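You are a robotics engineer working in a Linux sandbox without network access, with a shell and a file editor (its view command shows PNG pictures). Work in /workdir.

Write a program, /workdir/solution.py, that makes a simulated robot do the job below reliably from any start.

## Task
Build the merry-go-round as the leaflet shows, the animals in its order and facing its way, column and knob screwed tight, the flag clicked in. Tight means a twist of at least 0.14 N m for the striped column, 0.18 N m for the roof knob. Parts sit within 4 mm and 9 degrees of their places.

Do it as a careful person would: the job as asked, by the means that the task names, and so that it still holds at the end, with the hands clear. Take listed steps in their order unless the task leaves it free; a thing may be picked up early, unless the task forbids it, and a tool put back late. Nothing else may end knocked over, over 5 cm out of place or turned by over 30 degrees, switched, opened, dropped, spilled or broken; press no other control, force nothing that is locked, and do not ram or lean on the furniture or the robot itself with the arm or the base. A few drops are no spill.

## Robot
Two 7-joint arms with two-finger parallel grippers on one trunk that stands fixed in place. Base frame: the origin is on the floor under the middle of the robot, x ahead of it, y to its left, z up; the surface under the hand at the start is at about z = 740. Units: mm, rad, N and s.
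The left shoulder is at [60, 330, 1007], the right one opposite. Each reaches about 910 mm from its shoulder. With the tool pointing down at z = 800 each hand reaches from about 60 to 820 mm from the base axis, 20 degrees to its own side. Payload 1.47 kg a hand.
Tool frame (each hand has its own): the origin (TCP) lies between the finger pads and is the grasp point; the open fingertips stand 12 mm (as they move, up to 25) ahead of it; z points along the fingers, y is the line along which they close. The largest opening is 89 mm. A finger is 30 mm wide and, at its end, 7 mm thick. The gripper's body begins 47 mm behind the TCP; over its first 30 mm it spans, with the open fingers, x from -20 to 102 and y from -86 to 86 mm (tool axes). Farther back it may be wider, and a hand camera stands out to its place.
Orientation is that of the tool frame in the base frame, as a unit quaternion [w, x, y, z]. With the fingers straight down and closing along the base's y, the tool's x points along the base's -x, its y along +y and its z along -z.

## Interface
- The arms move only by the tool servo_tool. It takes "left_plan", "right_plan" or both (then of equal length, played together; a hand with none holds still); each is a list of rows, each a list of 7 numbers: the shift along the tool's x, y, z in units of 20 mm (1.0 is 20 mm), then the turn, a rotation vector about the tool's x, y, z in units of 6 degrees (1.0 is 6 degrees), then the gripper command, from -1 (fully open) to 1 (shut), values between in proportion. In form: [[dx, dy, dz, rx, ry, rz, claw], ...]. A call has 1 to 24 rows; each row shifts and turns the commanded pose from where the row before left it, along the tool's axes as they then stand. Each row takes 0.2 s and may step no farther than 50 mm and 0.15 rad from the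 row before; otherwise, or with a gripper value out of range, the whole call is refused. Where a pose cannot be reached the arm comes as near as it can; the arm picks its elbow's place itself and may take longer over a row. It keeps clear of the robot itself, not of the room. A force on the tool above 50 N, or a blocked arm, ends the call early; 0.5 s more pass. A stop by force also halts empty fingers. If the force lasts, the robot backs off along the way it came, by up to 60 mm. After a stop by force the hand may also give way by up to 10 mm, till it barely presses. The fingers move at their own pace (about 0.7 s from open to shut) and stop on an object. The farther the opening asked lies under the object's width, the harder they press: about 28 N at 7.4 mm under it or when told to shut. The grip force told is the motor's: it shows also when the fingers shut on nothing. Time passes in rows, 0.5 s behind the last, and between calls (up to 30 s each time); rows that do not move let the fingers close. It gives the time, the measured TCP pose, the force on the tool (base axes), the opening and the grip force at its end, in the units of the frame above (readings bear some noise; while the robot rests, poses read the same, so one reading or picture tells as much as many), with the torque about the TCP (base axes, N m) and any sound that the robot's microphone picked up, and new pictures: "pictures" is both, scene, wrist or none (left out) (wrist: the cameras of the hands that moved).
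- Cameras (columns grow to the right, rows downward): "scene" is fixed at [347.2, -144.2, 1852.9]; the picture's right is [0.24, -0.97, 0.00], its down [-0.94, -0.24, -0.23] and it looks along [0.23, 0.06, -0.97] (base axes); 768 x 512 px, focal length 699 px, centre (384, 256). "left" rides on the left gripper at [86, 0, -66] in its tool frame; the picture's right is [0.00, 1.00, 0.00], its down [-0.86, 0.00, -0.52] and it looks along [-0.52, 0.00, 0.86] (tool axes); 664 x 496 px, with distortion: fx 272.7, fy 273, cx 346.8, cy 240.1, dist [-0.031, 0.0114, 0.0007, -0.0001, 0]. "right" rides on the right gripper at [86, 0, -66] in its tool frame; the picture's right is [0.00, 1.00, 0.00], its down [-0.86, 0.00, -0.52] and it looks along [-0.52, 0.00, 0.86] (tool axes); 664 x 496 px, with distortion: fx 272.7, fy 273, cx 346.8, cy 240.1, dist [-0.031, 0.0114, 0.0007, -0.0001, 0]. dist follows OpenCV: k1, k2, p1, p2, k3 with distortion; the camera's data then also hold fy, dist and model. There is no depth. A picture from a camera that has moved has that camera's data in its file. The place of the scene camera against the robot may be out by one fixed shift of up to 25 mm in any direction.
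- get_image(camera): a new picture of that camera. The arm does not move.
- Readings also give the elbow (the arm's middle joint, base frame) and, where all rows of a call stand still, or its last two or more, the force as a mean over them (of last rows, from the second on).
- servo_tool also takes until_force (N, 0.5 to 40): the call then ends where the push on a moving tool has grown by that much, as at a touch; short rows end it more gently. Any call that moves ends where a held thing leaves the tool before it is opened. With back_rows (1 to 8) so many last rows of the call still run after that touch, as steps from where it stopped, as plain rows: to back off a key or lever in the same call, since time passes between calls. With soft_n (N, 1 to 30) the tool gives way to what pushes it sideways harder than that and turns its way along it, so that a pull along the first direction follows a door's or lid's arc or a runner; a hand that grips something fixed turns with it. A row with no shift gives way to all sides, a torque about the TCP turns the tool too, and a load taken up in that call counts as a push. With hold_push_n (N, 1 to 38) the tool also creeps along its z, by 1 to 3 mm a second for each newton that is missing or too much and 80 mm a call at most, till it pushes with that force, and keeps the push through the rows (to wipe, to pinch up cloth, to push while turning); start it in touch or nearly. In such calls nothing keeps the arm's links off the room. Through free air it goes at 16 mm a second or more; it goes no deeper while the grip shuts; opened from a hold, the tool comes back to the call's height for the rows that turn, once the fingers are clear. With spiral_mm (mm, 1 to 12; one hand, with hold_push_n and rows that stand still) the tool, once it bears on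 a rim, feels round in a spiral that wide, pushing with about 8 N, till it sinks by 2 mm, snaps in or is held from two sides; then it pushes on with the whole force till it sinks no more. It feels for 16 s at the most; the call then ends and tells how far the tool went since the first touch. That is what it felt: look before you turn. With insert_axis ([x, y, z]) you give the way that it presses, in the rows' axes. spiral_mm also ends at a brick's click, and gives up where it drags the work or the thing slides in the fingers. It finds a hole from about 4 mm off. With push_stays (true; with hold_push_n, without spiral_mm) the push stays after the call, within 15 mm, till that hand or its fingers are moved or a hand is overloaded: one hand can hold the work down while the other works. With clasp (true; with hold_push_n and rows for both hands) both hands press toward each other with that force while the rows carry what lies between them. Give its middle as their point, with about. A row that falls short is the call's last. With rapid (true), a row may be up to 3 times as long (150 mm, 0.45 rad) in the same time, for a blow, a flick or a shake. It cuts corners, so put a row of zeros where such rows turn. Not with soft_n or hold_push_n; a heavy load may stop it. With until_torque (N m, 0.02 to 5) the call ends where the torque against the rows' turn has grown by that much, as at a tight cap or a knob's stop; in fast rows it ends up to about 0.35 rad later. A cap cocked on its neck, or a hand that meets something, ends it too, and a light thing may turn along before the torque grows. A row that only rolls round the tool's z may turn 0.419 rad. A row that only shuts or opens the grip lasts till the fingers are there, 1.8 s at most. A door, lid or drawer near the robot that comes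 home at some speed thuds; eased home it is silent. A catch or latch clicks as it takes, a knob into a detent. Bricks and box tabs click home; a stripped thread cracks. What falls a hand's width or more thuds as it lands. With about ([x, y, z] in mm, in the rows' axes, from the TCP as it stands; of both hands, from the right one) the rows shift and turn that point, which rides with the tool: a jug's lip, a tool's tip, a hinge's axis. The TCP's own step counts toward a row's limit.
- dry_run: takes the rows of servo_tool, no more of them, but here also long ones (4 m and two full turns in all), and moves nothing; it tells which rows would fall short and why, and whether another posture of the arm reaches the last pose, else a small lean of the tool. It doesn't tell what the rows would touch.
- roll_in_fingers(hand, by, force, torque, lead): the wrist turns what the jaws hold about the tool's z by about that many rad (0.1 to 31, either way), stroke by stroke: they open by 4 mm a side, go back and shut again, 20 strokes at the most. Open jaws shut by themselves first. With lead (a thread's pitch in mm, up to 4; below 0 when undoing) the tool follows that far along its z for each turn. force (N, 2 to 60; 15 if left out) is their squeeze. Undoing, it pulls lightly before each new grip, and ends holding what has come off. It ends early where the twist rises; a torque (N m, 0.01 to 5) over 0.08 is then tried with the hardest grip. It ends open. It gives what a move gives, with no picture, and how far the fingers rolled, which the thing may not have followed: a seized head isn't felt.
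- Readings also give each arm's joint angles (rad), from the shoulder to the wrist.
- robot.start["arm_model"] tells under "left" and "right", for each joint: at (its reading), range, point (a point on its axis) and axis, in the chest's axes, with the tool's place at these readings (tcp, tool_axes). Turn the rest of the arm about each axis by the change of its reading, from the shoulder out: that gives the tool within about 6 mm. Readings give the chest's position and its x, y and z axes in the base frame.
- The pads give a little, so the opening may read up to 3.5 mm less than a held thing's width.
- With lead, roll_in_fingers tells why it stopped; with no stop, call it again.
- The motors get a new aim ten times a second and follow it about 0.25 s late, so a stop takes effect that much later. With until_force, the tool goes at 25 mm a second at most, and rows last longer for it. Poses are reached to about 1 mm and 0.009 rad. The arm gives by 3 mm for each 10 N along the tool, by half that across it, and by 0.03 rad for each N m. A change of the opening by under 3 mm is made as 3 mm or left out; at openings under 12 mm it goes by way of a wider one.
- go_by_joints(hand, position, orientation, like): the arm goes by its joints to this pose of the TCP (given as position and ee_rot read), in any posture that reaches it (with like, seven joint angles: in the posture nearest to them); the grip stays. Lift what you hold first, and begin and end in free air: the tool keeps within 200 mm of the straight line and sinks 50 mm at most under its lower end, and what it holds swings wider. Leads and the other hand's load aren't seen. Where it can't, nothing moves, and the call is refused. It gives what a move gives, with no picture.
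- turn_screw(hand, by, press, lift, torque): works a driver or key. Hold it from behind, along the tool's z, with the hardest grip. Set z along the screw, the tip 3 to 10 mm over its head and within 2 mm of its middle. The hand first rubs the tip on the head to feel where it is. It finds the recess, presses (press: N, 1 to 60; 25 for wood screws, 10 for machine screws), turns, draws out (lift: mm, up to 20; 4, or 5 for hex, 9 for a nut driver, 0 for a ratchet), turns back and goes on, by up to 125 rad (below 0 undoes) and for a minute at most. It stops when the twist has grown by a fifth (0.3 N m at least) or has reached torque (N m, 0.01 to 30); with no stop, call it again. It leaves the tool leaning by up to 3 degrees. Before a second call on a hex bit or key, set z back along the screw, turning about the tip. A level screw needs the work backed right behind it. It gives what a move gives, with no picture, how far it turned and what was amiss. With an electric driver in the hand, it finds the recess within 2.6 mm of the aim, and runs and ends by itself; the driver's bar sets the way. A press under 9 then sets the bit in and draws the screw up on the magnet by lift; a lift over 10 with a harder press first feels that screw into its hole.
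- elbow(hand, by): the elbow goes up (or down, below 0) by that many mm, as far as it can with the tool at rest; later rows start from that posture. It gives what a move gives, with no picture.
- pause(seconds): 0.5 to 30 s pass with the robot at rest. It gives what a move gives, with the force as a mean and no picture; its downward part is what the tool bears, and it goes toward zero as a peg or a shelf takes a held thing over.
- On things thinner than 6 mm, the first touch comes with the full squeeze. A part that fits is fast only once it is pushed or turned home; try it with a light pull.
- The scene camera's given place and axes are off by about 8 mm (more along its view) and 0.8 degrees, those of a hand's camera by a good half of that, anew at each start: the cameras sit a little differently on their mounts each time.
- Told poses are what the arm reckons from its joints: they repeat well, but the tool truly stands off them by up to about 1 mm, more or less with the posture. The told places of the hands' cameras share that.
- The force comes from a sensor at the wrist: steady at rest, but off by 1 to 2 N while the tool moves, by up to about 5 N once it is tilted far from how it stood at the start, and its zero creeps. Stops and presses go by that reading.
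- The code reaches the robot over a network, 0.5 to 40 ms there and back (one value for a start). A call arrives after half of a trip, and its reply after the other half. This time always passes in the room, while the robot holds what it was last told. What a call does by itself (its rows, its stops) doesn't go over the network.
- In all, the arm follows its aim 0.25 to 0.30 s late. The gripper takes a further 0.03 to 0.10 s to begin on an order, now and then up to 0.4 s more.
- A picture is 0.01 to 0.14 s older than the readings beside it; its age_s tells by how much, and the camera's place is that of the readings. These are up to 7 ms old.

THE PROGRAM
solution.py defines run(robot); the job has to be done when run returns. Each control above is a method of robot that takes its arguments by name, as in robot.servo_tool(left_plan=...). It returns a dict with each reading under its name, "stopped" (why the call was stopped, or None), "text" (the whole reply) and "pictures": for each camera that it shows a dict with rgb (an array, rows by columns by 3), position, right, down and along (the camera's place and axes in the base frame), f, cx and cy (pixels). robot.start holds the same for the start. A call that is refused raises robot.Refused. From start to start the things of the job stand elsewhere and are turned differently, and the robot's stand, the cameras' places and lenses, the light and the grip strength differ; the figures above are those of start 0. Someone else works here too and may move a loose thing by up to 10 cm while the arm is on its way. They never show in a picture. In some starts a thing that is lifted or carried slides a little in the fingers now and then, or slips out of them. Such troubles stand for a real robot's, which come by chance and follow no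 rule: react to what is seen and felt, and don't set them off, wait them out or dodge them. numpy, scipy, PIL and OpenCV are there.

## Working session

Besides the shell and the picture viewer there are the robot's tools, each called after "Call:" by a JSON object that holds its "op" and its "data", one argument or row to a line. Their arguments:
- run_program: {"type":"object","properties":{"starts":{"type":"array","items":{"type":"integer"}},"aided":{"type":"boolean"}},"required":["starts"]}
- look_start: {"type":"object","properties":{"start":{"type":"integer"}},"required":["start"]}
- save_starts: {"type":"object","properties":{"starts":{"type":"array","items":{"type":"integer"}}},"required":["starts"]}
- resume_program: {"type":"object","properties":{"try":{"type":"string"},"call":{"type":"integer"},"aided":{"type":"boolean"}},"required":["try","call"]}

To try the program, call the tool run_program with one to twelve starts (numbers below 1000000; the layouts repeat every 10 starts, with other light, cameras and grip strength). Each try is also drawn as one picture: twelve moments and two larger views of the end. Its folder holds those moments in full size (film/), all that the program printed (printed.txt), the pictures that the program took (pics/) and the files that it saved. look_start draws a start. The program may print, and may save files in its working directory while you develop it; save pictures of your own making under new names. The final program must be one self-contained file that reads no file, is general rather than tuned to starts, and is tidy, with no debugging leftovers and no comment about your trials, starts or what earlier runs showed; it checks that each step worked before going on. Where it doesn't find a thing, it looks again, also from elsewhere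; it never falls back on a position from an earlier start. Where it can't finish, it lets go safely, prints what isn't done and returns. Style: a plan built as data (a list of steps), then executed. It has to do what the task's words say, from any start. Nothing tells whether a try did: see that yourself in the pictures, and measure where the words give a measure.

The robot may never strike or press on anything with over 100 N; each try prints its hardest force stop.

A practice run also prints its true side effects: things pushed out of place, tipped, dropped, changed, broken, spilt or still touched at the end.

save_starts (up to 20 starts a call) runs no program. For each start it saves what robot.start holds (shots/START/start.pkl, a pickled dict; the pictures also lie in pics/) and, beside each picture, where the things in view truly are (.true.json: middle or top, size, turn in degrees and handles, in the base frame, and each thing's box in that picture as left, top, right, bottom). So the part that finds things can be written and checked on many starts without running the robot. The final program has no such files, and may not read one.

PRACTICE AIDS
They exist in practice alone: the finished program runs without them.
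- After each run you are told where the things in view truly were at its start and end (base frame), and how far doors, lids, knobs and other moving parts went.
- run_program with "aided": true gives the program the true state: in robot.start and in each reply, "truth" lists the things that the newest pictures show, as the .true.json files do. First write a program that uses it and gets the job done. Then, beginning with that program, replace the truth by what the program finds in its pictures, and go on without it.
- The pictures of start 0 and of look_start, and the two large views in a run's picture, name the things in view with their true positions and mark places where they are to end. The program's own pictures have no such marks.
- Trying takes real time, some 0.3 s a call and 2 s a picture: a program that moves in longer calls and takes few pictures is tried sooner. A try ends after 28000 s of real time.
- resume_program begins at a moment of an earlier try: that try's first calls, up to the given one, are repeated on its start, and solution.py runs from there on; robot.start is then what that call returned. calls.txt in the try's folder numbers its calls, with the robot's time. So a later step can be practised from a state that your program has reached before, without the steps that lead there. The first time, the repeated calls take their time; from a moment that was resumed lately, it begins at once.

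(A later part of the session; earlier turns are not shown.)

```bash
cd /workdir && cat dev/50_views.py dev/55_fit.py; cat tmp/d.py; cat tmp/h.py; cat runs/046_start132/pics/504_right.json
```

```text
# ---------------------------------------------------------------------------------------------------- pictures

WOOD = np.array([160.0, 120.0, 68.0])      # the table's colour, against which each camera is balanced

COLOURS = {  # ranges of hue (degrees), saturation and value in a balanced picture
    'blue': ((195, 245), (0.22, 2), (25, 500)),
    'teal': ((135, 190), (0.25, 2), (35, 500)),
    'green': ((88, 135), (0.35, 2), (30, 500)),
    'yellow': ((29.5, 58), (0.7, 2), (35, 500)),
    'orange': ((10, 28), (0.68, 2), (35, 500)),
    'red': ((-7, 12), (0.6, 2), (40, 500)),
    'pink': ((-35, 12), (0.42, 2), (40, 500)),
    'purple': ((262, 335), (0.22, 2), (25, 500)),
    'wood': ((20, 45), (0.4, 0.75), (30, 500)),
    'white': ((-400, 400), (-1, 0.42), (70, 500)),
}


def sample(image, pixels, method=cv2.INTER_LINEAR):
    """The image's values at an array of pixels."""
    shape = (*pixels.shape[:-1], *image.shape[2:])
    if not pixels.size:
        return np.zeros(shape)
    return cv2.remap(image, pixels.astype(np.float32).reshape(len(pixels), -1, 2), None, method).reshape(shape)


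class View:
    """A picture of a hand's camera, with the means to project into it. What is worked out from it is large, and so is
    kept only for the pictures that were used last."""

    def __init__(self, arm, picture):
        self.arm, self.tool, self.gap = arm, arm.tool, arm.gap
        axes = Rotation.from_matrix(np.transpose([picture[k] for k in ('right', 'down', 'along')])).as_matrix()
        self.told = pose(picture['position'], axes)
        self.K = np.array([[picture['f'], 0, picture['cx']], [0, picture['fy'], picture['cy']], [0, 0, 1]])
        self.distortion = np.array(picture['dist'], float)
        self.raw = picture['rgb']
        if arm.gain is None:
            arm.gain = (WOOD / self.table_colour()).astype(np.float32)

    @property
    def eye(self):
        return self.told @ self.arm.mount

    def project(self, points):
        q = apply(inv(self.eye), points)
        x, y = (q[..., k] / np.maximum(q[..., 2], 1.0) for k in (0, 1))
        (k1, k2, p1, p2, k3), r = self.distortion, x * x + y * y
        gain = 1 + r * (k1 + r * (k2 + r * k3))
        bent = np.stack([x * gain + 2 * p1 * x * y + p2 * (r + 2 * x * x),
                         y * gain + 2 * p2 * x * y + p1 * (r + 2 * y * y)], -1)
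        return bent * np.diag(self.K)[:2] + self.K[:2, 2]

    def slopes(self, points):
        """How the pixel of each point moves as the point does (2 x 3 each)."""
        return np.stack([self.project(points + 0.05 * e) - self.project(points - 0.05 * e) for e in (X, Y, Z)], -1) * 10

    def at_height(self, pixel, z):
        """Where the ray through a pixel comes down to the height z (None if it does not)."""
        flat = cv2.undistortPoints(np.array([[pixel]], float), self.K, self.distortion)[0, 0]
        ray = self.eye[:3, :3] @ np.r_[flat, 1]
        return self.eye[:3, 3] + ray * (z - self.eye[2, 3]) / ray[2] if ray[2] < -0.1 else None

    def scale(self, point):
        """Pixels per mm at a point."""
        return self.K[0, 0] / max(apply(inv(self.eye), point)[2], 40)

    def open(self):
        """The pixels that the hand leaves free."""
        mask = np.zeros(self.raw.shape[:2], np.uint8)
        mask[4:-4, 4:-4] = 1
        for box in hand_boxes(self.gap)[:13]:
            hull = cv2.convexHull(self.project(apply(self.tool, box_corners(box))).clip(-3e3, 3e3).astype(np.int32))
            cv2.fillConvexPoly(mask, hull, 0)
        return cv2.erode(mask, np.ones((5, 5), np.uint8))

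    def shows(self, points):
        """Which of the points lie in the picture and are not behind the hand."""
        pixels, local = self.project(points), apply(inv(self.tool), points)
        inside = ((pixels > 6) & (pixels < np.array(self.raw.shape[1::-1]) - 7)).all(-1)
        return inside & ((sample(self.open, pixels.clip(-9, 3e3), cv2.INTER_NEAREST) > 0) | (local[..., 0] > 16))

    def table_colour(self):
        points = np.stack(np.meshgrid(np.arange(300, 780, 6), np.arange(-600, 600, 6), TABLE_Z), -1).reshape(-1, 3)
        colours = sample(self.raw, self.project(points[self.shows(points)])) + 1.0
        for _ in range(4):
            chroma = np.log(colours / colours[:, 1:2])
            off = np.linalg.norm(chroma - np.median(chroma, axis=0), axis=1)
            colours = colours[off <= np.quantile(off, 0.75)]
        return np.median(colours, axis=0)

    @property
    def rgb(self):
        return self.raw.astype(np.float32) * self.arm.gain

    @functools.lru_cache(maxsize=3)
    def hsv(self):
        hue, saturation, value = cv2.split(cv2.cvtColor(cv2.GaussianBlur(self.rgb, (0, 0), 0.6), cv2.COLOR_RGB2HSV))
        return hue, saturation + 0.0009 * (value - 150), value      # the light's glaze makes bright faces paler

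    def tint(self, names):
        """For each pixel, how well it matches one of these colours, from 0 to 1."""
        if len(names) > 1:
            return np.max([self.tint((name,)) for name in names], axis=0)
        inside = 0.5
        for channel, (low, high), blur, cyclic in zip(self.hsv(), COLOURS[names[0]], (4, 0.12, 25), (1, 0, 0)):
            off = np.abs(channel - (low + high) / 2)
            off = np.minimum(off, np.abs(360 - off)) if cyclic else off
            inside = np.minimum(inside, ((high - low) / 2 - off) / blur)
        return np.maximum(inside + 0.5, 0)

    @functools.lru_cache(maxsize=5)
    def shade(self):
        return 100 * np.log(self.rgb + 25)

    @functools.lru_cache(maxsize=5)
    def contrast(self):
        """For each pixel, the tensor (xx, xy, yy) whose quadratic form is the squared contrast along a direction."""
        smooth = cv2.GaussianBlur(self.shade(), (0, 0), 0.8)
        dx, dy = (cv2.Sobel(smooth, -1, *order, scale=1 / 8) for order in ((1, 0), (0, 1)))
        return cv2.merge([cv2.transform(product, np.ones((1, 3))) for product in (dx * dx, dx * dy, dy * dy)])


def hidden(shape, T, eye, points):
    """Which of the points a shape at the pose T hides from the eye."""
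    eye, points = apply(inv(T), eye), apply(inv(T), points)
    rays, triangles = points - eye, shape.triangles - eye
    lengths = np.linalg.norm(rays, axis=1)
    miss = np.linalg.norm(np.cross(rays, shape.middle - eye), axis=1) / lengths
    near = np.flatnonzero((miss < shape.radius) & (lengths > norm(shape.middle - eye) - shape.radius))
    result = np.zeros(len(points), bool)
    if len(near):
        a, b, c = triangles[(triangles[:, 0] * shape.normals).sum(1) < 0].transpose(1, 0, 2)
        ab, bc, ca = (rays[near] @ np.cross(*pair).T for pair in ((a, b), (b, c), (c, a)))
        volume = (a * np.cross(b, c)).sum(1)
        share = volume / (ab + bc + ca + 1e-9)
        crossed = (ab * bc > 0) & (bc * ca > 0) & (share > 0) & (share < 1 - 1.0 / lengths[near, None])
        result[near] = crossed @ -np.sign(volume) > 0
    return result


class Edges:
    """Points along those edges of a part that a view should show if the part has the pose T."""

    def __init__(self, view, part, T, others, most=260):
        self.view, self.part, shape, eye = view, part, part.shape, view.eye[:3, 3]
        toward = unit(apply(inv(T), eye) - shape.points)
        f1, f2 = (toward * shape.normals1).sum(1), (toward * shape.normals2).sum(1)
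        outer = (f1 * f2 < 0) & ~shape.rim & (~shape.sharp | (np.maximum(f1, f2) > 0.1))
        index = np.flatnonzero(outer | (shape.sharp & ~shape.rim & (np.minimum(f1, f2) > 0.25)))
        stride = math.ceil(0.7 / view.scale(apply(T, shape.middle)))
        self.stride = max(math.ceil(len(index) / most), stride)
        index = np.r_[index[::self.stride], np.flatnonzero(shape.rim & (f1 > 0.2))[::stride]]
        index = index[~hidden(shape, T, eye, apply(T, shape.points[index]))]
        total, points = len(index), apply(T, shape.points[index])
        seen = view.shows(points) if total else np.zeros(0, bool)
        for other in others:
            if other is not part and other.pose is not None and seen.any():
                seen[seen] = ~hidden(other.shape, other.pose, eye, points[seen])
        index, self.points = index[seen], points[seen]
        self.share, self.own, self.outer = len(index) / max(total, 1), shape.points[index], outer[index]
        self.pixels, self.slopes = view.project(self.points), view.slopes(self.points)
        along, out = (np.einsum('nij,nj->ni', self.slopes, v[index] @ T[:3, :3].T)
                      for v in (shape.tangents, shape.normals1 + shape.normals2))
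        across = unit(along)[:, ::-1] * (1, -1)
        self.normals = across * np.where((across * out).sum(1) < 0, -1, 1)[:, None]
        self.plain = part.plain[index, None]
        self.weights = np.where(self.outer, 1.0, np.where(shape.rim[index], 0.6, 0.3))

    def __len__(self):
        return len(self.points)

    def tints(self, pixels):
        """How much the picture has of the part's colours just inside and just outside these places of the edges."""
        step = 1.7 * self.normals[:, None]
        tint = self.view.tint(self.part.kind.colours)
        return (np.where(self.plain, 1, sample(tint, pixels - step)),
                np.where(self.plain, 0.5, sample(tint, pixels + step)))

    def fits(self, shifts, present):
        """How well the picture bears out each point (0 to 1) after each of these shifts of the part.

        If the part is known to be present, its colours count less: they are not to be relied on in shade or glare.
        """
        pixels = self.pixels[:, None] + np.einsum('nij,sj->nsi', self.slopes, shifts)
        (nx, ny), (inside, outside) = self.normals.T, self.tints(pixels)
        squared = np.einsum('nsk,nk->ns', sample(self.view.contrast(), pixels), np.c_[nx * nx, 2 * nx * ny, ny * ny])
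        edge, either = np.abs(squared) / (np.abs(squared) + 30), np.maximum(inside, outside)
        outer = self.outer[:, None]
        fits = np.where(outer, inside * (0.7 * edge + 0.3 * (1 - outside)), either * (0.5 + 0.5 * edge))
        return 0.3 * fits + 0.7 * edge * (0.6 + 0.4 * np.where(outer, inside, either)) if present else fits

    def agreement(self, shifts, present):
        weights = np.maximum(self.weights, 0.7 * present)
        return weights @ self.fits(shifts, present) * self.weights.sum() / weights.sum()

    def match(self, reach):
        """Moves each pixel across its edge onto the picture's edge, and weighs it by how clear that is."""
        steps = np.arange(-reach - 1.5, reach + 1.6, 0.5)
        pixels = self.pixels[:, None] + steps[:, None] * self.normals[:, None]
        along = self.normals[:, None, ::-1] * (1, -1)
        shade = sum(sample(self.view.shade(), pixels + k * along, cv2.INTER_CUBIC) for k in (-1, 0, 1)) / 3
        rgb = np.exp(shade / 100)
        rise = np.linalg.norm(rgb[:, 4:] - rgb[:, :-4], axis=2)
        before, here, after, steps = rise[:, :-2], rise[:, 1:-1], rise[:, 2:], steps[3:-3]
        inside, outside = self.tints(pixels[:, 3:-3])
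        likely = 0.2 + np.where(self.outer[:, None], inside * (1.3 - outside), 0.5)
        merit = ((here >= before) & (here > after)) * here / (here + 25) * likely * np.exp(-(steps / reach) ** 2)
        best = np.arange(len(self)), merit.argmax(1)
        fine = 0.25 * (before[best] - after[best]) / np.minimum(before[best] - 2 * here[best] + after[best], -1e-6)
        self.pixels = self.pixels + (steps[best[1]] + fine.clip(-0.5, 0.5))[:, None] * self.normals
        self.weights = (merit[best] > 0) * np.clip((here[best] - 6) / 20, 0, 1) * np.minimum(likely[best] / 0.7, 1)
        return self


# ---------------------------------------------------------------------------------------------------- fitting

def motion(x):
    return pose(x[:3], rot(x[3:]))


@dataclass
class Guess:
    """A pose, and how far it may be off: in shift along and turn about the axes of a frame."""
    pose: np.ndarray
    frame: np.ndarray
    spread: tuple
    x: np.ndarray = field(default_factory=lambda: np.zeros(6))

    @property
    def best(self):
        return self.frame @ motion(self.x) @ inv(self.frame) @ self.pose

    def slopes(self, points, gradients):
        """How residuals change with x, given their gradients at the points."""
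        R = self.frame[:3, :3]
        return np.c_[gradients @ R, np.cross(points - apply(self.frame, self.x[:3]), gradients) @ R]


def on_table(T, tilt=0.002, turn=0.3):
    return Guess(T, pose(T[:3, 3]), (15, 15, 0.4, tilt, tilt, turn))


def residuals(edges, T, softness):
    """How far the part's edges at the pose T lie from their matches, with weights that play down the outliers."""
    points = apply(T, edges.own)
    off = ((edges.view.project(points) - edges.pixels) * edges.normals).sum(1)
    weights = np.sqrt(edges.weights / (1 + (off / softness) ** 2))
    return points, weights * off, weights[:, None] * np.einsum('ni,nij->nj', edges.normals, edges.view.slopes(points))


def refine(views, part, guess, others, reaches=(3.5, 2.5, 1.5)):
    """The pose near the guess at which the part's edges lie best on those of the pictures."""
    prior = np.diag(1 / np.square(guess.spread))
    for reach in reaches:
        matches = [edges.match(reach) for edges in (Edges(view, part, guess.best, others) for view in views) if edges]
        for softness in (reach, reach / 2, reach / 3):
            normal, pull = prior.copy(), prior @ guess.x
            for edges in matches:
                points, off, gradients = residuals(edges, guess.best, softness)
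                J = guess.slopes(points, gradients)
                normal, pull = normal + J.T @ J, pull + J.T @ off
            guess.x = guess.x - np.linalg.solve(normal, pull)
    return guess.best


def best_shift(sets, span, axes=(X, Y), present=False):
    """The shift along two axes, by the span at most, that these sets of edges bear out best; and how well (0 to 1)."""
    if not sets:
        return 0 * X, 0.0
    count = min(round(span * max(edges.view.scale(edges.points.mean(0)) for edges in sets) / 1.5), 16)
    shifts = np.array(list(itertools.product(np.linspace(-span, span, 2 * count + 1) * (count > 0), repeat=2))) @ axes
    scores = sum(edges.agreement(shifts, present) for edges in sets) / sum(edges.weights.sum() for edges in sets)
    return shifts[scores.argmax()], float(scores.max())


def search(views, part, T, others, span=0.0, axes=(X, Y), present=False):
    """The pose T after the shift that the pictures bear out best, and its score."""
    sets = [edges for edges in (Edges(view, part, T, others, 140) for view in views) if edges.share > 0.2]
    shift, score = best_shift(sets, span, axes, present)
    return shifted(T, shift), score


def advantage(view, part, T, rival, pixels):
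    """How much better the picture bears out the pose T than its rival, on the edges that lie so many pixels apart."""
    scores = []
    for own, other in ((T, rival), (rival, T)):
        edges = Edges(view, part, own, (), 900)
        differ = np.abs(((view.project(apply(other, edges.own)) - edges.pixels) * edges.normals).sum(1)) > pixels
        scores.append(edges.fits(np.zeros((1, 3)), True)[differ].sum() / (differ.sum() + 4))
    return scores[0] - scores[1]


def calibrate(arm, sightings):
    """Finds how the camera sits from sightings (view, part, the pose that it seems to have there) of parts at rest."""
    views, parts = (list(dict.fromkeys(sighting[k] for sighting in sightings)) for k in (0, 1))
    matches = [Edges(view, part, T, ()).match(2) for view, part, T in sightings]
    mount = Guess(np.eye(4), np.eye(4), (8, 8, 8, 0.01, 0.01, 0.01))
    guesses = {part: on_table(pose([*T[:2, 3], TABLE_Z], rot(Z * heading(T[:, 0])))) for _, part, T in sightings}
    guesses.update({view: Guess(np.eye(4), view.tool, (0.3, 0.3, 0.3, 0.001, 0.001, 0.001)) for view in views})
    unknowns = [mount, *guesses.values()]
    columns = {key: np.arange(6) + 6 * (k + 1) for k, key in enumerate(guesses)}
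    prior = np.diag(np.concatenate([1 / np.square(guess.spread) for guess in unknowns]))
    for softness in (100, 20, 5, 2, 1, 0.7, 0.5):
        normal, pull = prior.copy(), prior @ np.concatenate([guess.x for guess in unknowns])
        for edges in matches:
            place, jitter = guesses[edges.part], guesses[edges.view]
            points, off, gradients = residuals(edges, jitter.best @ place.best, softness)
            J = np.c_[-Guess(np.eye(4), edges.view.eye, ()).slopes(points, gradients),
                      place.slopes(points, gradients), jitter.slopes(points, gradients)]
            index = np.r_[np.arange(6), columns[edges.part], columns[edges.view]]
            normal[np.ix_(index, index)] += J.T @ J
            pull[index] += J.T @ off
        for guess, step in zip(unknowns, np.linalg.solve(normal, pull).reshape(-1, 6)):
            guess.x = guess.x - step
        arm.mount = mount.best
    for part in parts:
        part.pose = guesses[part].best


# dev harness for offline vision work
import pickle,glob,sys,time,os,types
for f in sorted(glob.glob('/workdir/dev/[0-9][0-9]_*.py')):
    if int(os.path.basename(f)[:2])<=int(os.environ.get('UPTO',69)): exec(compile(open(f).read(),f,'exec'))
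class FakeArm:
    def __init__(s,side): s.side=side; s.mount=np.eye(4); s.gain=None; s.load=None
def load(f,arms):
    p=pickle.load(open(f,'rb')); a=arms[p['side']]; a.tool,a.gap=p['tool'],p['gap']; v=View(a,p); v.name=os.path.basename(f)[:-4]; v.truth=p.get('truth'); return v
NAMES={'merry-go-round base':'base','round platform':'platform','square pole':'pole','striped roof':'roof','striped column':'column','roof knob':'knob','peg flag':'flag'}
def tname(t): return NAMES.get(t['name'],t['name'].replace('wooden ',''))
def tpose(t):
    n=tname(t); y=rad(t['yaw']); R=rot(Z*y); sh=SHAPES[n]
    if n=='column' and t['tilt']>45: R=np.c_[-Z,np.cross(level(y),-Z),level(y)]
    if n=='flag' and t['tilt']>45: a=level(y-math.pi/2); x=unit(level(y)-0.21*Z); R=np.c_[x,np.cross(a,x),a]
    return pose(np.array(t['centre'])-R@sh.middle,R)
def overlay(v,items,size=None,box=None,k=2):
    im=np.clip(v.rgb[...,::-1],0,255).astype(np.uint8); E=[Edges(v,p,T,[]) for p,T in items]; uv=np.vstack([e.pixels for e in E]+[np.zeros((0,2))])
    if size and len(uv):
        lo,hi=uv.min(0),uv.max(0); c=(lo+hi)/2; k=size/((hi-lo).max()+16); A=np.array([[k,0,size/2-k*c[0]],[0,k,size/2-k*c[1]]]); out=(size,size)
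    elif size: return np.zeros((size,size,3),np.uint8)
    else: A=np.array([[k,0,0],[0,k,0.]]); out=(int(664*k),int(340*k))
    im=cv2.warpAffine(im,A,out,flags=cv2.INTER_CUBIC)
    for u in (uv*k+A[:,2]).round().astype(int): cv2.circle(im,tuple(u.tolist()),1 if size else 0,(255,255,0),-1)
    cv2.putText(im,v.name,(3,12),0,0.4,(0,255,255)); return im
def tile(ims,cols,out='/workdir/tmp/a.png'):
    H=max(i.shape[0] for i in ims);W=max(i.shape[1] for i in ims)
    ims=[cv2.copyMakeBorder(i,0,H-i.shape[0],0,W-i.shape[1],0) for i in ims]
    while len(ims)%cols: ims.append(np.zeros_like(ims[0]))
    cv2.imwrite(out,np.vstack([np.hstack(ims[i:i+cols]) for i in range(0,len(ims),cols)]))
np.set_printoptions(suppress=True,linewidth=170)
exec(open('/workdir/tmp/w.py').read().rsplit("if __name__",1)[0])
def V(run,n): return restore(glob.glob(f'/workdir/runs/{run}*/v{n}.pkl')[0])
def true(v,name,near=None):
    ts=[tpose(t) for t in v.truth if tname(t)==name]
    return min(ts,key=lambda T:norm(T[:3,3]-near[:3,3])) if near is not None else ts[0]
{"position": [574.1, 68.4, 1014.6], "right": [-0.0715, -0.9975, -0.0003], "down": [-0.9939, 0.0713, -0.0845], "along": [0.0844, -0.0058, -0.9964], "f": 272.7, "cx": 346.8, "cy": 240.1, "fy": 273.0, "dist": [-0.031, 0.0114, 0.0007, -0.0001, 0], "model": "radial", "age_s": 0.043}
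```

```bash
cd /workdir && cat dev/40_arm.py dev/45_parts.py dev/30_gripper.py; grep -h 'SLID' runs/04[0-5]*/log.txt | awk '{$1="";print}' | cut -c1-110 | head -70
```

```text
# ---------------------------------------------------------------------------------------------------- the arms

class Trouble(Exception):
    """A step did not work out; it may be tried again."""


class Dropped(Trouble):
    """A part has left the fingers."""


class Moved(Trouble):
    """A thing is no longer where it was."""


def hand_rotation(facing, tilt=0.0, toward=0.0):
    """The hand pointing down with its camera on the side `facing`, then tilted to point along the heading `toward`."""
    return rot(np.cross(level(toward), Z) * tilt) @ np.c_[level(facing), np.cross(level(facing), Z), -Z]


class Kinematics:
    """One arm's geometry, used to tell which poses it takes with ease and to sweep it from one to the next."""

    LOW = np.array([-2.9, -1.7, -1.5, 0.68, -2.2, -1.5, -2.85])
    HIGH = np.array([2.9, 1.7, 1.5, 2.9, 2.2, 2.7, 2.85])

    def __init__(self, start, side):
        model, chest = start['arm_model'][side], pose(start['chest position'], np.transpose(start['chest axes']))
        self.at = np.array(model['at'])
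        self.points, self.axes = apply(chest, model['point']), unit(np.array(model['axis']) @ chest[:3, :3].T)
        self.tool = chest @ pose(model['tcp'], Rotation.from_matrix(np.transpose(model['tool_axes'])).as_matrix())
        self.shoulder = self.points[0]

    def forward(self, q):
        """Tool poses, and the joints' places and axes, for rows of joint angles."""
        T, points, axes = np.tile(np.eye(4), (len(q), 1, 1)), [], []
        for k in range(7):
            axes.append(T[:, :3, :3] @ self.axes[k])
            points.append(T[:, :3, :3] @ self.points[k] + T[:, :3, 3])
            T[:, :3, :3] = T[:, :3, :3] @ Rotation.from_rotvec(np.outer(q[:, k] - self.at[k], self.axes[k])).as_matrix()
            T[:, :3, 3] = points[-1] - T[:, :3, :3] @ self.points[k]
        return T @ self.tool, np.stack(points, 1), np.stack(axes, 1)

    def solve(self, poses):
        """Joint angles with the elbow up for each pose, and the strain they mean (inf where it is out of reach)."""
        poses = np.array(poses)
        wrist = poses[:, :3, 3] - 247 * poses[:, :3, 2] - self.shoulder
        q = np.tile([0, 0.2, 0, 1.4, 0, 0.8, 0], (len(poses), 1))
        q[:, 0] = np.arctan2(wrist[:, 1], wrist[:, 0]) * np.sign(self.axes[0, 2])
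        pull = 1e-4 * np.array([0, 0, 3, 0, 1, 0, 0])
        for damping in np.geomspace(0.1, 2e-4, 22):
            T, points, axes = self.forward(q)
            turn = Rotation.from_matrix(poses[:, :3, :3] @ T[:, :3, :3].transpose(0, 2, 1)).as_rotvec()
            error = np.c_[(poses[:, :3, 3] - T[:, :3, 3]) / 200, turn]
            J = np.concatenate([np.cross(axes, T[:, None, :3, 3] - points) / 200, axes], 2)
            step = np.linalg.solve(J @ J.transpose(0, 2, 1) + np.diag(pull + damping),
                                   J @ error[..., None] - (pull * q)[..., None])[..., 0]
            q += step / np.maximum(1, np.abs(step).max(1, keepdims=True) / 0.6)
            q[:, :6], q[:, 6] = np.clip(q[:, :6], self.LOW[:6], self.HIGH[:6]), wrap(q[:, 6])
        strain = ((q[:, 6] / 2.6) ** 4 + (q[:, 4] / 1.6) ** 4 + q[:, 2] ** 2 + ((q[:, 3] - 1.8) / 1.1) ** 6
                  + (np.maximum(-q[:, 5] - 0.9, 0) / 0.6) ** 2 + np.clip(0.5 - q[:, 5], 0, 0.7))
        to_other_shoulder = np.linalg.norm(points[:, 5:, :2] - self.shoulder[:2] * (1, -1), axis=2).min(1)
        reached = (np.linalg.norm(error, axis=1) < 0.004) & (np.abs(q[:, 6]) < self.HIGH[6]) & (to_other_shoulder > 255)
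        return q, np.where(reached, strain, np.inf)

    def sweep(self, A, B, qa, qb):
        """Poses from A to B along which the joints turn evenly."""
        shares = np.linspace(0, 1, 3 + int(np.abs(qb - qa).max() / 0.11))
        poses = self.forward(qa + np.outer(shares, qb - qa))[0]
        first, last = inv(poses[0]) @ A, inv(poses[-1]) @ B
        return [T @ blend(first, last, share) for T, share in zip(poses[1:], shares[1:])]


def line(A, B, step=40.0):
    """Poses in a straight line from A (left out) to B."""
    count = max(1, math.ceil(norm(B[:3, 3] - A[:3, 3]) / step), math.ceil(norm(rotvec(inv(A) @ B)) / 0.14))
    return [blend(A, B, (k + 1) / count) for k in range(count)]


def trail(way, step):
    """Poses, a step apart at most, along a way (its first pose left out)."""
    return [T for A, B in zip(way, way[1:]) for T in line(A, B, step)]


class Arm:
    """One arm with its hand: the latest readings, and the calls that move it."""

    def __init__(self, robot, side):
        self.robot, self.side, self.reply = robot, side, robot.start
        self.outward = 1 if side == 'left' else -1
        self.joints = Kinematics(robot.start, side)
        self.home = pose((380, 400 * self.outward, 1100), hand_rotation(-self.outward, rad(55), -self.outward))
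        self.aim = self.tool                # the commanded pose, from which rows count
        self.opening = self.gap             # the commanded gap
        self.mount = np.eye(4)              # how the camera sits off its told place
        self.gain = None                    # the camera's colour balance
        self.load = self.grip = None        # the part in the hand, how it was taken ...
        self.hold = self.taken_from = None  # ... its pose in the tool frame, and the one it had on the table
        self.sounds = []                    # what has been heard since it was taken

    def read(self, name):
        return np.array(self.reply[f'{self.side}_{name}'], float)

    @property
    def tool(self):
        return pose(self.read('position'), Rotation.from_quat(np.roll(self.read('ee_rot'), -1)).as_matrix())

    @property
    def gap(self):
        return float(self.read('finger_gap'))

    def rows(self, poses):
        claw = float(np.clip(1 - 2 * self.opening / FULL_GAP, -1, 1))
        steps = [inv(A) @ B for A, B in zip([self.aim] + poses, poses)]
        return [[*(step[:3, 3] / 20).tolist(), *(rotvec(step) / rad(6)).tolist(), claw] for step in steps]

    def can_follow(self, poses):
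        poses = poses[::-math.ceil(len(poses) / 24)][::-1]
        try:
            return 'fall short' not in self.robot.dry_run(**{f'{self.side}_plan': self.rows(poses)})['text']
        except self.robot.Refused:
            return False

    def note(self, reply):
        self.reply = reply
        self.aim = self.tool
        self.sounds += re.findall(r'heard: (.*)', reply['text'])
        part = self.load
        if part:
            part.pose = self.tool @ self.hold
        if part and self.gap < 1.5:
            self.load = None
            part.lose()
            raise Dropped(f'the {part.name} slipped out of the fingers')
        if part and self.gap < self.grip.width - 4.5:
            self.grip, self.taken_from = replace(self.grip, width=self.gap), None
            self.hold = inv(self.tool) @ shifted(part.pose, -Z * part.shape.radius)
            raise Moved(f'the {part.name} has slid, and hangs from the fingers')

    def servo(self, poses, **options):
        self.note(self.robot.servo_tool(**{f'{self.side}_plan': self.rows(poses)}, **options))
        short = 'out of reach' in self.reply['text']
        if not (short or self.reply['stopped'] or 'hold_push_n' in options):
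            self.aim = poses[-1]
        return not self.reply['stopped'] and not (short and apart(self.tool, poses[-1])[0] > 8)

    def follow(self, poses, **options):
        """Goes through the poses, gently with a load; tells whether it got to the last."""
        poses = trail([self.aim, *poses], 20 if self.load else 48)
        return all(self.servo(poses[k:k + 24], **options) for k in range(0, len(poses), 24))

    def go(self, poses, **options):
        """Goes through poses in free air."""
        if not self.follow(poses + poses[-1:], **options):
            raise Trouble(f'the {self.side} hand was stopped on its way')

    def correct(self, goal):
        """Makes up for what the tool is off a pose that it has just been sent to."""
        self.servo([goal @ inv(self.tool) @ self.aim] * 2)

    def relax(self):
        """Takes the strain off an arm that has given way to what it pushes on."""
        if apart(self.aim, self.tool)[0] > 2.5:
            self.follow([self.tool] * 2)

    def shift(self, offset, step=40.0, **options):
        return self.follow(line(self.aim, shifted(self.aim, offset), step), **options)

    def set_gap(self, gap):
        self.opening = gap
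        self.servo([self.aim])

    def do(self, control, **arguments):
        """One of the robot's own routines for this hand."""
        try:
            self.note(getattr(self.robot, control)(hand=self.side, **arguments))
        except self.robot.Refused as refusal:
            raise Trouble(f'the {self.side} arm cannot do that: {refusal}') from None
        return self.reply['text']

    def raise_elbow(self):
        """The elbow tends to sink as the tool travels, which would in the end leave the arm in a cramped posture."""
        for _ in range(2):
            off = norm(self.read('elbow') - self.joints.forward(self.joints.solve([self.aim])[0])[1][0, 3])
            if off > 45:
                self.do('elbow', by=min(2 * off, 250))

    def swing(self, q):
        """Goes by the joints into a posture; tells whether it could."""
        goal = self.joints.forward(q[None])[0][0]
        turn = np.roll(Rotation.from_matrix(goal[:3, :3]).as_quat(), 1)
        try:
            self.note(self.robot.go_by_joints(hand=self.side, position=goal[:3, 3].tolist(), orientation=turn.tolist(),
                                              like=q.tolist()))
        except self.robot.Refused:
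            return False
        return True

    def look(self):
        return View(self, self.robot.get_image(camera=self.side)['pictures'][self.side])


# ---------------------------------------------------------------------------------------------------- parts

ROUND, SQUARE, ONE_WAY = 0.0, math.pi / 2, 2 * math.pi


@dataclass(eq=False)
class Grip:
    """A way to take a part, in the part's own frame."""
    name: tuple
    tool: np.ndarray            # the hand's pose once the fingers have shut
    pick: np.ndarray            # its pose before: shutting may swivel the part square to the pads
    point: np.ndarray           # the middle between the pads
    width: float
    opening: float
    spare: float                # how much higher the part may be taken
    cost: float
    final: bool                 # good for fitting the part, not only for moving it

    def over_table(self, T):
        """This grip on a part at the pose T, raised till the fingers clear the table; None if too little is left."""
        short = max(0.0, *(TABLE_Z + 1.4 - lowest(T @ self.pick, gap).min() for gap in (self.width, self.opening)))
        if short > self.spare:
            return None
        tool, pick = (shifted(hand, T[2, :3] * short) for hand in (self.tool, self.pick))
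        return replace(self, tool=tool, pick=pick, cost=self.cost + short / max(self.spare, 1))


def grips(point, width, bite, turns, tilts, best=0, spare=0, skews=((0, 0),), corner=False, final=range(-180, 180)):
    """Grips across a point that lies `bite` behind the fingertips, or at their lower corner; angles are in degrees.

    The camera's side is turned about the part's z by each of the turns, and the hand is tilted that way by each of the
    tilts.  Skews (yaw, roll) are what the hand may be out of square by as it shuts.
    """
    found, point = [], np.array(point, float)
    for turn, tilt, (yaw, roll) in itertools.product(turns, tilts, skews):
        R = hand_rotation(rad(turn), rad(tilt), rad(turn))
        aside, lean = (-11 * np.sign(tilt), rad(abs(tilt))) if corner else (0, 0)
        tool = pose(point - R @ (aside, 0, fingertip(width) - (bite - 4.5 * math.sin(lean)) / math.cos(lean)), R)
        pick = turned(tool, Z * rad(yaw) + level(rad(turn)) * rad(roll), point)
        skew = abs(yaw) + abs(roll)
        found.append(Grip((width, turn, tilt, yaw, roll), tool, pick, point, width, width + 14 + 0.6 * skew, spare,
                          min(((tilt - best) / 25) ** 2, 3) + skew / 15, tilt in final))
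    return found


@dataclass
class Kind:
    colours: tuple              # the first one marks it out
    period: float               # the turn about its z after which it looks the same
    rests: list                 # its own directions that point up as it is laid out ...
    falls: list = ()            # ... and those that may after a fall
    grips: list = ()
    lift: float = 0.0           # how high it stands over the table as it is laid out
    core: float = 0.0           # the radius of its shaft, which is not of its colours


ALL_ROUND, FOUR_SIDES = range(0, 360, 20), range(0, 360, 90)
UPSIDE_DOWN = unit((1e-3, 0, -1))


def edge_stances(outline):
    """The directions that point up when a flat figure stands on its edge in any other way than on its feet."""
    moments, hull = cv2.moments(np.float32(outline)), cv2.convexHull(np.float32(outline))[:, 0]
    centre = np.array([moments['m10'], moments['m01']]) / moments['m00']
    feet = [a + unit(b - a) * ((centre - a) @ unit(b - a)) for a, b in zip(hull, np.roll(hull, 1, 0))
            if 4 < (centre - a) @ unit(b - a) < norm(b - a) - 4]
    return [unit((x, 0, z)) for x, z in centre - feet if abs(x) > 1]


def animal_kind(name, colour, waist):
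    """An animal is fitted with the fingers on its flanks, and turned over with them on its two ends, at its waist."""
    skews = list(itertools.product((0, 22, -22), (0, 14, -14)))
    body = [x for x, z in OUTLINES[name] if abs(z - waist) < 15]
    middle, length = (min(body) + max(body)) / 2, round(np.ptp(body))
    endwise = (grips((middle, 0, waist - 8.5), length, 0, (90, 270), (57,), spare=0.6, final=())
               + grips((middle, 0, waist), length, 6, (90, 270), (90, -90), final=())
               + grips((middle, 0, waist), length, 1, (90, 270), (-123, 147), spare=5, final=()))
    return Kind((colour,), ONE_WAY, [Z], [Y, -Y, *edge_stances(OUTLINES[name])],
                grips((0, 0, 30), 20, 7, (0, 180), (-25, 0, 18, 36), 36, 3, skews)
                + grips((0, 0, 30), 20, 7, (0, 180), (-50, 50, -90, 90, -125, 125), 50, 3, final=())
                + [replace(grip, opening=FULL_GAP) for grip in endwise])


def upright_grips(height, width, bite, tilts=(0, 12, 24, -14), **options):
    return grips((0, 0, height), width, bite, ALL_ROUND, tilts, spare=1, corner=True, **options)


def rim_grips():
    """Grips over and under the roof's rim, to turn it over. The hand comes in steeply; the roof tips as it shuts."""
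    point, found = np.array([85.0, 0.0, 6.0]), []
    for facing in (90, 270):
        tool = backed(pose(point, hand_rotation(rad(facing), rad(98), math.pi)), fingertip(12) - 11)
        found.append(Grip(('rim', facing), tool, turned(tool, Y * rad(24), point), point, 12, 38, 3, 0, False))
    return found


KINDS = {
    'base': Kind(('blue',), ROUND, [Z], core=9.5),
    'bearing ring': Kind(('white',), ROUND, [Z], [], upright_grips(5, 48, 3.2)),
    'platform': Kind(('yellow',), SQUARE, [Z], [], upright_grips(26, 42, 7.5)),
    'column': Kind(('teal', 'white', 'green'), ROUND, [X], [Z],
                   grips((0, 0, 60), 32, 8, range(0, 360, 10), (60, 75, 90, 105, 120, -60, -90, -120), 84, 5),
                   core=4.2),
    'pole': Kind(('yellow',), SQUARE, [Z], [unit((1, 0, -0.05))],
                 grips((0, 0, 99), 10, 12, FOUR_SIDES, (-25, -12, 0, 12, 25, 40, 55, 70, 90), -5)
                 + grips((0, 0, 96), 10, 3, FOUR_SIDES, (60, 75, 91), spare=7.5), lift=8),
    'pony': animal_kind('pony', 'white', 24),
    'elephant': animal_kind('elephant', 'blue', 37),
    'rabbit': animal_kind('rabbit', 'pink', 32),
    'lion': animal_kind('lion', 'orange', 41),
    'roof': Kind(('red', 'white'), ROUND, [Z], [unit((0.37, 0, 1)), UPSIDE_DOWN],
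                 upright_grips(41, 36, 7) + rim_grips()),
    'crown ring': Kind(('green',), ROUND, [Z], [], upright_grips(5, 42, 3.2)),
    'knob': Kind(('yellow',), ROUND, [Z], [X, UPSIDE_DOWN, unit((5.1, 0, -3.9))],
                 upright_grips(12, 29, 8, (0, 15, 30, -15), final=(0,))
                 + grips((0, 0, 17.5), 29, 4, (180,), (57,), final=())
                 + grips((0, 0, 10.5), 29, 0, (0,), (-33,), final=())
                 + grips((0, 0, 10), 29, 6, (0, 180), (90, -90), final=())
                 + grips((0, 0, 9), 29, 2, (180,), (147,), spare=2, final=())
                 + grips((0, 0, 9), 29, 2, (0,), (-123,), spare=2, final=())),
    'flag': Kind(('purple',), ONE_WAY, [unit((-0.21, 1, 0)), unit((-0.21, -1, 0))], [],
                 grips((0, 0, 27), 16, 5, (66, 78, 90, 270, 282, 294), (78, 90, 102), 90, 3)
                 + grips((0, 0, 27), 16, 5, (90, 102, 114, 246, 258, 270), (-78, -90, -102), -90, 3, final=()),
                 core=3.2),
    'holder': Kind(('wood',), math.pi, [Z]),
    'leaflet': Kind(('white',), ONE_WAY, [Z]),
}


class Part:
    """A thing on the table: what it is, and where it was last seen."""

    def __init__(self, name, shape=None):
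        self.name, self.shape, self.kind = name, shape or SHAPES[name], KINDS[name]
        self.plain = np.hypot(*self.shape.points[:, :2].T) < self.kind.core
        coloured = self.shape.points[~self.plain]
        self.heart, self.extents = (coloured.min(0) + coloured.max(0)) / 2, np.sort(np.ptp(coloured, axis=0))
        self.broad = self.shape.radius > 90     # in a hand, it blocks the view of that hand's camera
        self.pose = None
        self.lost_at = None     # the spot of the table over which it was lost; till it is examined, it may lie any way
        self.built = False      # it is in its place in the toy
        self.slot = None        # for a pole or an animal, the platform's hole that it took; they count anticlockwise
        self.turns = 0.0        # how often it has been turned on its thread

    @property
    def middle(self):
        return apply(self.pose, self.heart)

    @property
    def racked(self):
        return self.kind.lift > 0 and self.pose[2, 2] > 0.98

    @property
    def stances(self):
        return [self.resting(up) for up in (*self.kind.rests, *(() if self.lost_at is None else self.kind.falls))]

    def strayed(self, T):
        """Whether it is farther from the pose T than a second measuring would account for."""
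        return norm(self.middle - apply(T, self.heart)) > 15 or apart(T, self.pose)[1] > 0.3

    def lose(self):
        if self.pose is not None:
            self.lost_at = np.r_[self.middle[:2], TABLE_Z]
        self.pose, self.built, self.slot, self.turns = None, False, None, 0.0

    def resting(self, up):
        """A pose in which it rests on the table with its own direction `up` pointing up."""
        R = rot(turn_between(up, Z))
        return pose((0, 0, TABLE_Z - (self.shape.corners @ R[2]).min() + (self.kind.lift if up[2] > 0.99 else 0)), R)

    def ups(self):
        """Directions of its own, spread over all that make a difference to how it looks when they point up."""
        if self.kind.period == ONE_WAY:
            return [level(2.4 * k) * math.sqrt(1 - z * z) + Z * z for k, z in enumerate(np.linspace(-0.98, 0.98, 50))]
        return [level(roll) * math.sin(angle) + Z * math.cos(angle)
                for roll in {0, self.kind.period / 2} for angle in np.linspace(0.01, 3.13, 13)]

    def moved(self, T, point, yaw=0.0):
        """The pose T, turned about the vertical and slid along the table till the part's middle is over the point."""
        heart = apply(T, self.heart)
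        return shifted(turned(T, Z * yaw, heart), np.r_[point[:2] - heart[:2], 0])

    def yaws(self, T):
        """The turns about the vertical by which it would look different from what it does at the pose T."""
        period = self.kind.period if abs(T[2, 2]) > 0.98 else ONE_WAY
        count = {ROUND: 1, SQUARE: 13}.get(period, 24)
        return wrap(np.arange(count) * period / count, period or 1)

    def handles(self):
        """The direction in which it is longest, and points along that by which to shift it, each with its cost."""
        cloud = apply(self.pose, self.shape.cloud)
        along = np.linalg.svd(cloud - cloud.mean(0), full_matrices=False)[2][0]
        return along, [(cloud.mean(0) + along * share * self.extents[2], 2 * abs(share)) for share in (0, 0.27, -0.27)]

    def clutches(self):
        """Rough grips on it, whichever way it lies; they are good enough to carry it to a better place."""
        found, cloud, (along, handles) = [], apply(self.pose, self.shape.cloud), self.handles()
        for (spot, cost), turn, tilt in itertools.product(handles, range(0, 360, 18), (0, 25, 42, 55, -25)):
            facing = heading(along) + rad(turn)
            R = hand_rotation(facing, rad(tilt), facing)
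            bottom = cloud[np.abs((cloud - spot) @ level(facing)) < 22, 2].min() + 2
            for height in sorted({bottom, max(bottom, spot[2] - 6)}):
                tips = pose(np.r_[spot[:2], height + 15.5 * abs(R[2, 0])] + 8 * np.sign(tilt) * level(facing), R)
                x, y, z = apply(inv(tips), cloud).T
                sure, swept = y[(np.abs(x) < 12) & (z < -2)], y[(np.abs(x) < 19) & (z < 3)]
                if len(sure) > 10 and 8 < np.ptp(sure) < FULL_GAP:
                    middle, width = (sure.min() + sure.max()) / 2, round(np.ptp(sure))
                    opening, tips = 2 * np.abs(swept - middle).max() + 13, inv(self.pose) @ tips @ pose(Y * middle)
                    tool, slack = backed(tips, fingertip(width)), opening - 13 - width
                    found.append(Grip(('clutch', turn % 180), tool, tool, tips[:3, 3], width, opening, 3,
                                      cost + (tilt / 35) ** 2 + width / 15 + slack / 8 + (height > bottom), False))
        return [grip for grip in found if grip.opening < FULL_GAP]

    def presses(self, space):
        """Poses of the shut fingertips just over it, leaning any way; pressed down, they can drag it along."""
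        found, cloud = [], apply(self.pose, self.shape.cloud)
        leans = [(0, 0), (25, 0), (25, 180), (45, 0), (62, 0), (20, 90), (20, -90), (38, 90), (38, -90),
                 (45, 45), (45, -45)]
        for (spot, cost), facing, (tilt, side) in itertools.product(self.handles()[1], range(0, 360, 30), leans):
            top = (cloud[:, 2] - 5 * np.maximum(np.linalg.norm((cloud - spot)[:, :2], axis=1) - 8, 0)).max()
            R = hand_rotation(rad(facing), rad(tilt), rad(facing + side))
            tip = np.r_[np.sign(R[2, :2].round(3)) * (-14, -6), fingertip(0)]
            touch = pose(np.r_[spot[:2], top] - R @ tip, R)
            T, room = inv(self.pose) @ shifted(touch, Z * 7), space.hand_room(touch, 0)
            if room > 7:
                found.append(Grip(('press',), T, T, self.heart, 0, 0, 0, cost + 1.5 + 16 / room + tilt / 60, False))
        return found


# ---------------------------------------------------------------------------------------------------- the gripper

FULL_GAP = 88.9


def fingertip(gap):
    """How far the fingertips stand ahead of the TCP: they swing on links of 55 mm."""
    return math.sqrt(55.0 ** 2 - (gap / 2 - 8.9) ** 2) - 30.2


def hand_boxes(gap):
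    """Boxes (lowest and highest corner, tool frame) round the hand; the first two are the finger pads."""
    y, tip = gap / 2, fingertip(gap)
    finger = [(15.5, y, y + 7, tip - 40, tip), (9, y + 4, y + 13, tip - 40, tip - 5),
              (14, y, y + 17, tip - 58, tip - 37), (12, y + 10, y + 34, tip - 68, tip - 46),
              (8, 20, 52 + 0.39 * gap, -100, tip - 56), (14, min(y + 3, 14), y + 10, -70, tip - 56)]
    boxes = [((-x, min(s * y0, s * y1), z0), (x, max(s * y0, s * y1), z1))
             for x, y0, y1, z0, z1 in finger for s in (1, -1)]
    return np.array(boxes + [((-21, -47, -80), (28, 47, -47)), ((-34, -54, -160), (38, 54, -74)),
                             ((-58, -22, -130), (-30, 22, -84)), ((68, -16, -96), (104, 16, -54)),
                             ((30, -8, -160), (100, 8, -84)), ((-48, -48, -300), (48, 48, -150))], float)


def lowest(T, gap):
    """The height of the lowest corner of each of the hand's boxes."""
    boxes = hand_boxes(gap)
    return T[2, 3] + np.minimum(boxes[:, 0] * T[2, :3], boxes[:, 1] * T[2, :3]).sum(1)


def box_corners(box):
    return np.array(list(itertools.product(*box.T)))


def box_distances(boxes, points):
    """Distance of the nearest point (they are columns) from each box, below 0 inside."""
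    outside = np.abs(points - boxes.mean(1)[..., None]) - np.ptp(boxes, axis=1)[..., None] / 2
    return (np.linalg.norm(np.maximum(outside, 0), axis=1) + np.minimum(outside.max(1), 0)).min(1, initial=math.inf)


 ?? SLID column [ 1.2 0.1 -2.1] down is [ 0.3 -0. 1. ] tilt 90
 ?? SLID lion [ 2.9 0.5 -1.6] down is [-0.6 -0.2 0.8] tilt 14
 ?? SLID pony [ 1.3 -0.3 -1.9] down is [-0.6 0.2 0.8] tilt 14
 ?? SLID elephant [ 1.8 -0.9 -1.3] down is [-0.6 -0.2 0.8] tilt 14
 ?? SLID elephant [ 5.3 -0. -3.6] down is [0.5 0. 0.8] tilt 90
 ?? SLID elephant [-2.5 0.8 1.5] down is [-0.6 0. 0.8] tilt 1
 ?? SLID lion [-5.2 -0.9 4. ] down is [-0.6 0. 0.8] tilt 1
 ?? SLID pony [-0.1 -0.4 4.6] down is [-0.6 -0. 0.8] tilt 2
 ?? SLID elephant [ 5. -0.7 0.1] down is [-0.5 0.2 0.8] tilt 13
 ?? SLID pole [ 2. -0.2 -1.1] down is [0.2 0. 1. ] tilt 0
 ?? SLID pole [-0.8 0.6 2.2] down is [-0.4 -0. 0.9] tilt 0
 ?? SLID pony [ 1.8 0.6 -1.5] down is [0.5 0. 0.8] tilt 90
 ?? SLID pony [-1.1 -0.7 3.9] down is [-0.6 -0. 0.8] tilt 1
 ?? SLID elephant [-9.2 1.2 12.7] down is [-0.6 0. 0.8] tilt 12
 ?? SLID elephant [ 3.1 -0.2 -0.4] down is [ 0. -0. 1.] tilt 90
 ?? SLID elephant [ 4.1 -0.3 -3.3] down is [0.5 0. 0.8] tilt 90
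 ?? SLID rabbit [ 3. 0.8 -0.9] down is [-0.6 0.2 0.8] tilt 14
 ?? SLID pole [ 1. -1.6 -1.3] down is [ 0.4 -0. 0.9] tilt 0
 ?? SLID pole [-0.7 2.4 0.2] down is [ 0.4 -0. 0.9] tilt 0
 ?? SLID pole [ 1.7 0.1 -1.5] down is [ 0.4 -0. 0.9] tilt 93
 ?? SLID elephant [ 1.3 1.3 -1.4] down is [-0.6 0.2 0.8] tilt 14
 ?? SLID pole [-2. -0.7 7.8] down is [0.2 0. 1. ] tilt 1
 ?? SLID lion [ 2.2 0.8 -0.9] down is [-0.6 -0.2 0.8] tilt 14
 ?? SLID flag [-0.1 -2.3 -1.2] down is [-0. 0. 1.] tilt 92
 ?? SLID pony [ 1.8 0.2 -1.4] down is [-0.6 0.2 0.8] tilt 14
 ?? SLID elephant [ 5.4 -1.3 -0.8] down is [0. 0. 1.] tilt 90
 ?? SLID elephant [ 4. -0.1 -2.8] down is [ 0.5 -0. 0.8] tilt 90
 ?? SLID knob [-6.2 -1.1 2.9] down is [ 0.1 -0.2 1. ] tilt 128
 ?? SLID lion [-0.8 3.1 0.5] down is [ 0.5 -0. 0.8] tilt 90
 ?? SLID lion [ 2. -0.1 -1.8] down is [-0.6 -0.2 0.8] tilt 14
 ?? SLID roof [-5.5 0.9 0.2] down is [-0. 0. 1.] tilt 20
 ?? SLID column [ 1. -0. -2.1] down is [0.3 0. 1. ] tilt 90
 ?? SLID pole [-4.2 -1.6 2.7] down is [0.5 0. 0.8] tilt 93
 ?? SLID lion [ 1.3 -7. 1.2] down is [-0.8 0. 0.5] tilt 90
 ?? SLID lion [-1.3 -2.5 0.8] down is [ 0.5 -0. 0.8] tilt 90
 ?? SLID flag [-1.2 0.5 -1.9] down is [-1. 0. 0.] tilt 1
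 ?? SLID column [2.2 0.8 1.2] down is [-1. -0. 0.] tilt 0
 ?? SLID pole [-2. -0.2 1.7] down is [-0.6 0. 0.8] tilt 0
 ?? SLID pony [-2.2 0.1 2.5] down is [-0.6 -0. 0.8] tilt 1
 ?? SLID rabbit [ 2.6 -0.2 -0.6] down is [-0.6 0.2 0.8] tilt 14
 ?? SLID rabbit [4.6 0.7 1.3] down is [-0.5 -0.2 0.8] tilt 15
 ?? SLID rabbit [2. 3.3 1.8] down is [-0. 0. 1.] tilt 90
 ?? SLID pole [-1.4 -1.7 0.6] down is [0.4 0. 0.9] tilt 0
 ?? SLID elephant [-2.1 0.3 1.5] down is [-0.6 -0. 0.8] tilt 1
 ?? SLID elephant [-5.1 -0.4 3.2] down is [-0.6 -0. 0.8] tilt 3
 ?? SLID rabbit [-9.7 0. 22.4] down is [-0.6 -0. 0.8] tilt 1
 ?? SLID lion [ 0. 3. -0.1] down is [0.5 0. 0.8] tilt 90
 ?? SLID lion [-2.9 0.2 4.7] down is [-0.6 -0. 0.8] tilt 1
 ?? SLID roof [ 0.2 12.5 2.4] down is [ 0. -0.9 0.5] tilt 166
 ?? SLID roof [-0.6 -4.5 2. ] down is [-0. 1. 0.2] tilt 27
 ?? SLID pony [ 1.1 0.2 -2.1] down is [-0.6 0.2 0.8] tilt 15
 ?? SLID pony [ 2.1 -0.1 0.9] down is [ 0.5 -0. 0.8] tilt 88
 ?? SLID lion [-0.7 -3.3 0.2] down is [0.5 0. 0.8] tilt 90
 ?? SLID elephant [ 4. -0.2 0.9] down is [-0.5 0.2 0.8] tilt 14
 ?? SLID rabbit [ 2.6 -0.5 -1.6] down is [-0.6 0.2 0.8] tilt 15
 ?? SLID knob [ 1.5 1.4 -1.1] down is [ 0.5 -0. 0.8] tilt 90
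 ?? SLID knob [ 1.5 -1.6 -1.2] down is [0.5 0. 0.8] tilt 90
 ?? SLID flag [ 2.6 -0.2 -2.3] down is [0.4 0. 0.9] tilt 92
 ?? SLID column [-3.5 -1.2 1.2] down is [-1. -0. 0.] tilt 0
 ?? SLID pole [-4.3 0.4 2.8] down is [ 0.5 -0. 0.8] tilt 93
 ?? SLID roof [ 1.3 -13. 2.4] down is [0. 0.9 0.5] tilt 166
 ?? SLID roof [ 0.7 12.3 1.5] down is [ 0. -0.9 0.5] tilt 166
 ?? SLID roof [57.6 -2.7 -9.9] down is [-0. 1. 0.2] tilt 25
 ?? SLID roof [-0.5 0.6 2.9] down is [-0. 0. 1.] tilt 0
 ?? SLID pony [ 1.3 -1. -2.5] down is [-0.6 -0.2 0.8] tilt 14
 ?? SLID rabbit [-2. -1.3 -0.4] down is [-0.6 -0. 0.8] tilt 0
 ?? SLID lion [-4.1 1.6 5.6] down is [-0.6 0. 0.8] tilt 0
 ?? SLID roof [ -0.5 -12.9 1.6] down is [0. 0.9 0.5] tilt 166
 ?? SLID roof [1.1 3.7 3.7] down is [ 0. -1. 0.2] tilt 26
 ?? SLID flag [-1.3 -1.1 -1.4] down is [0. 0. 1.] tilt 92
```

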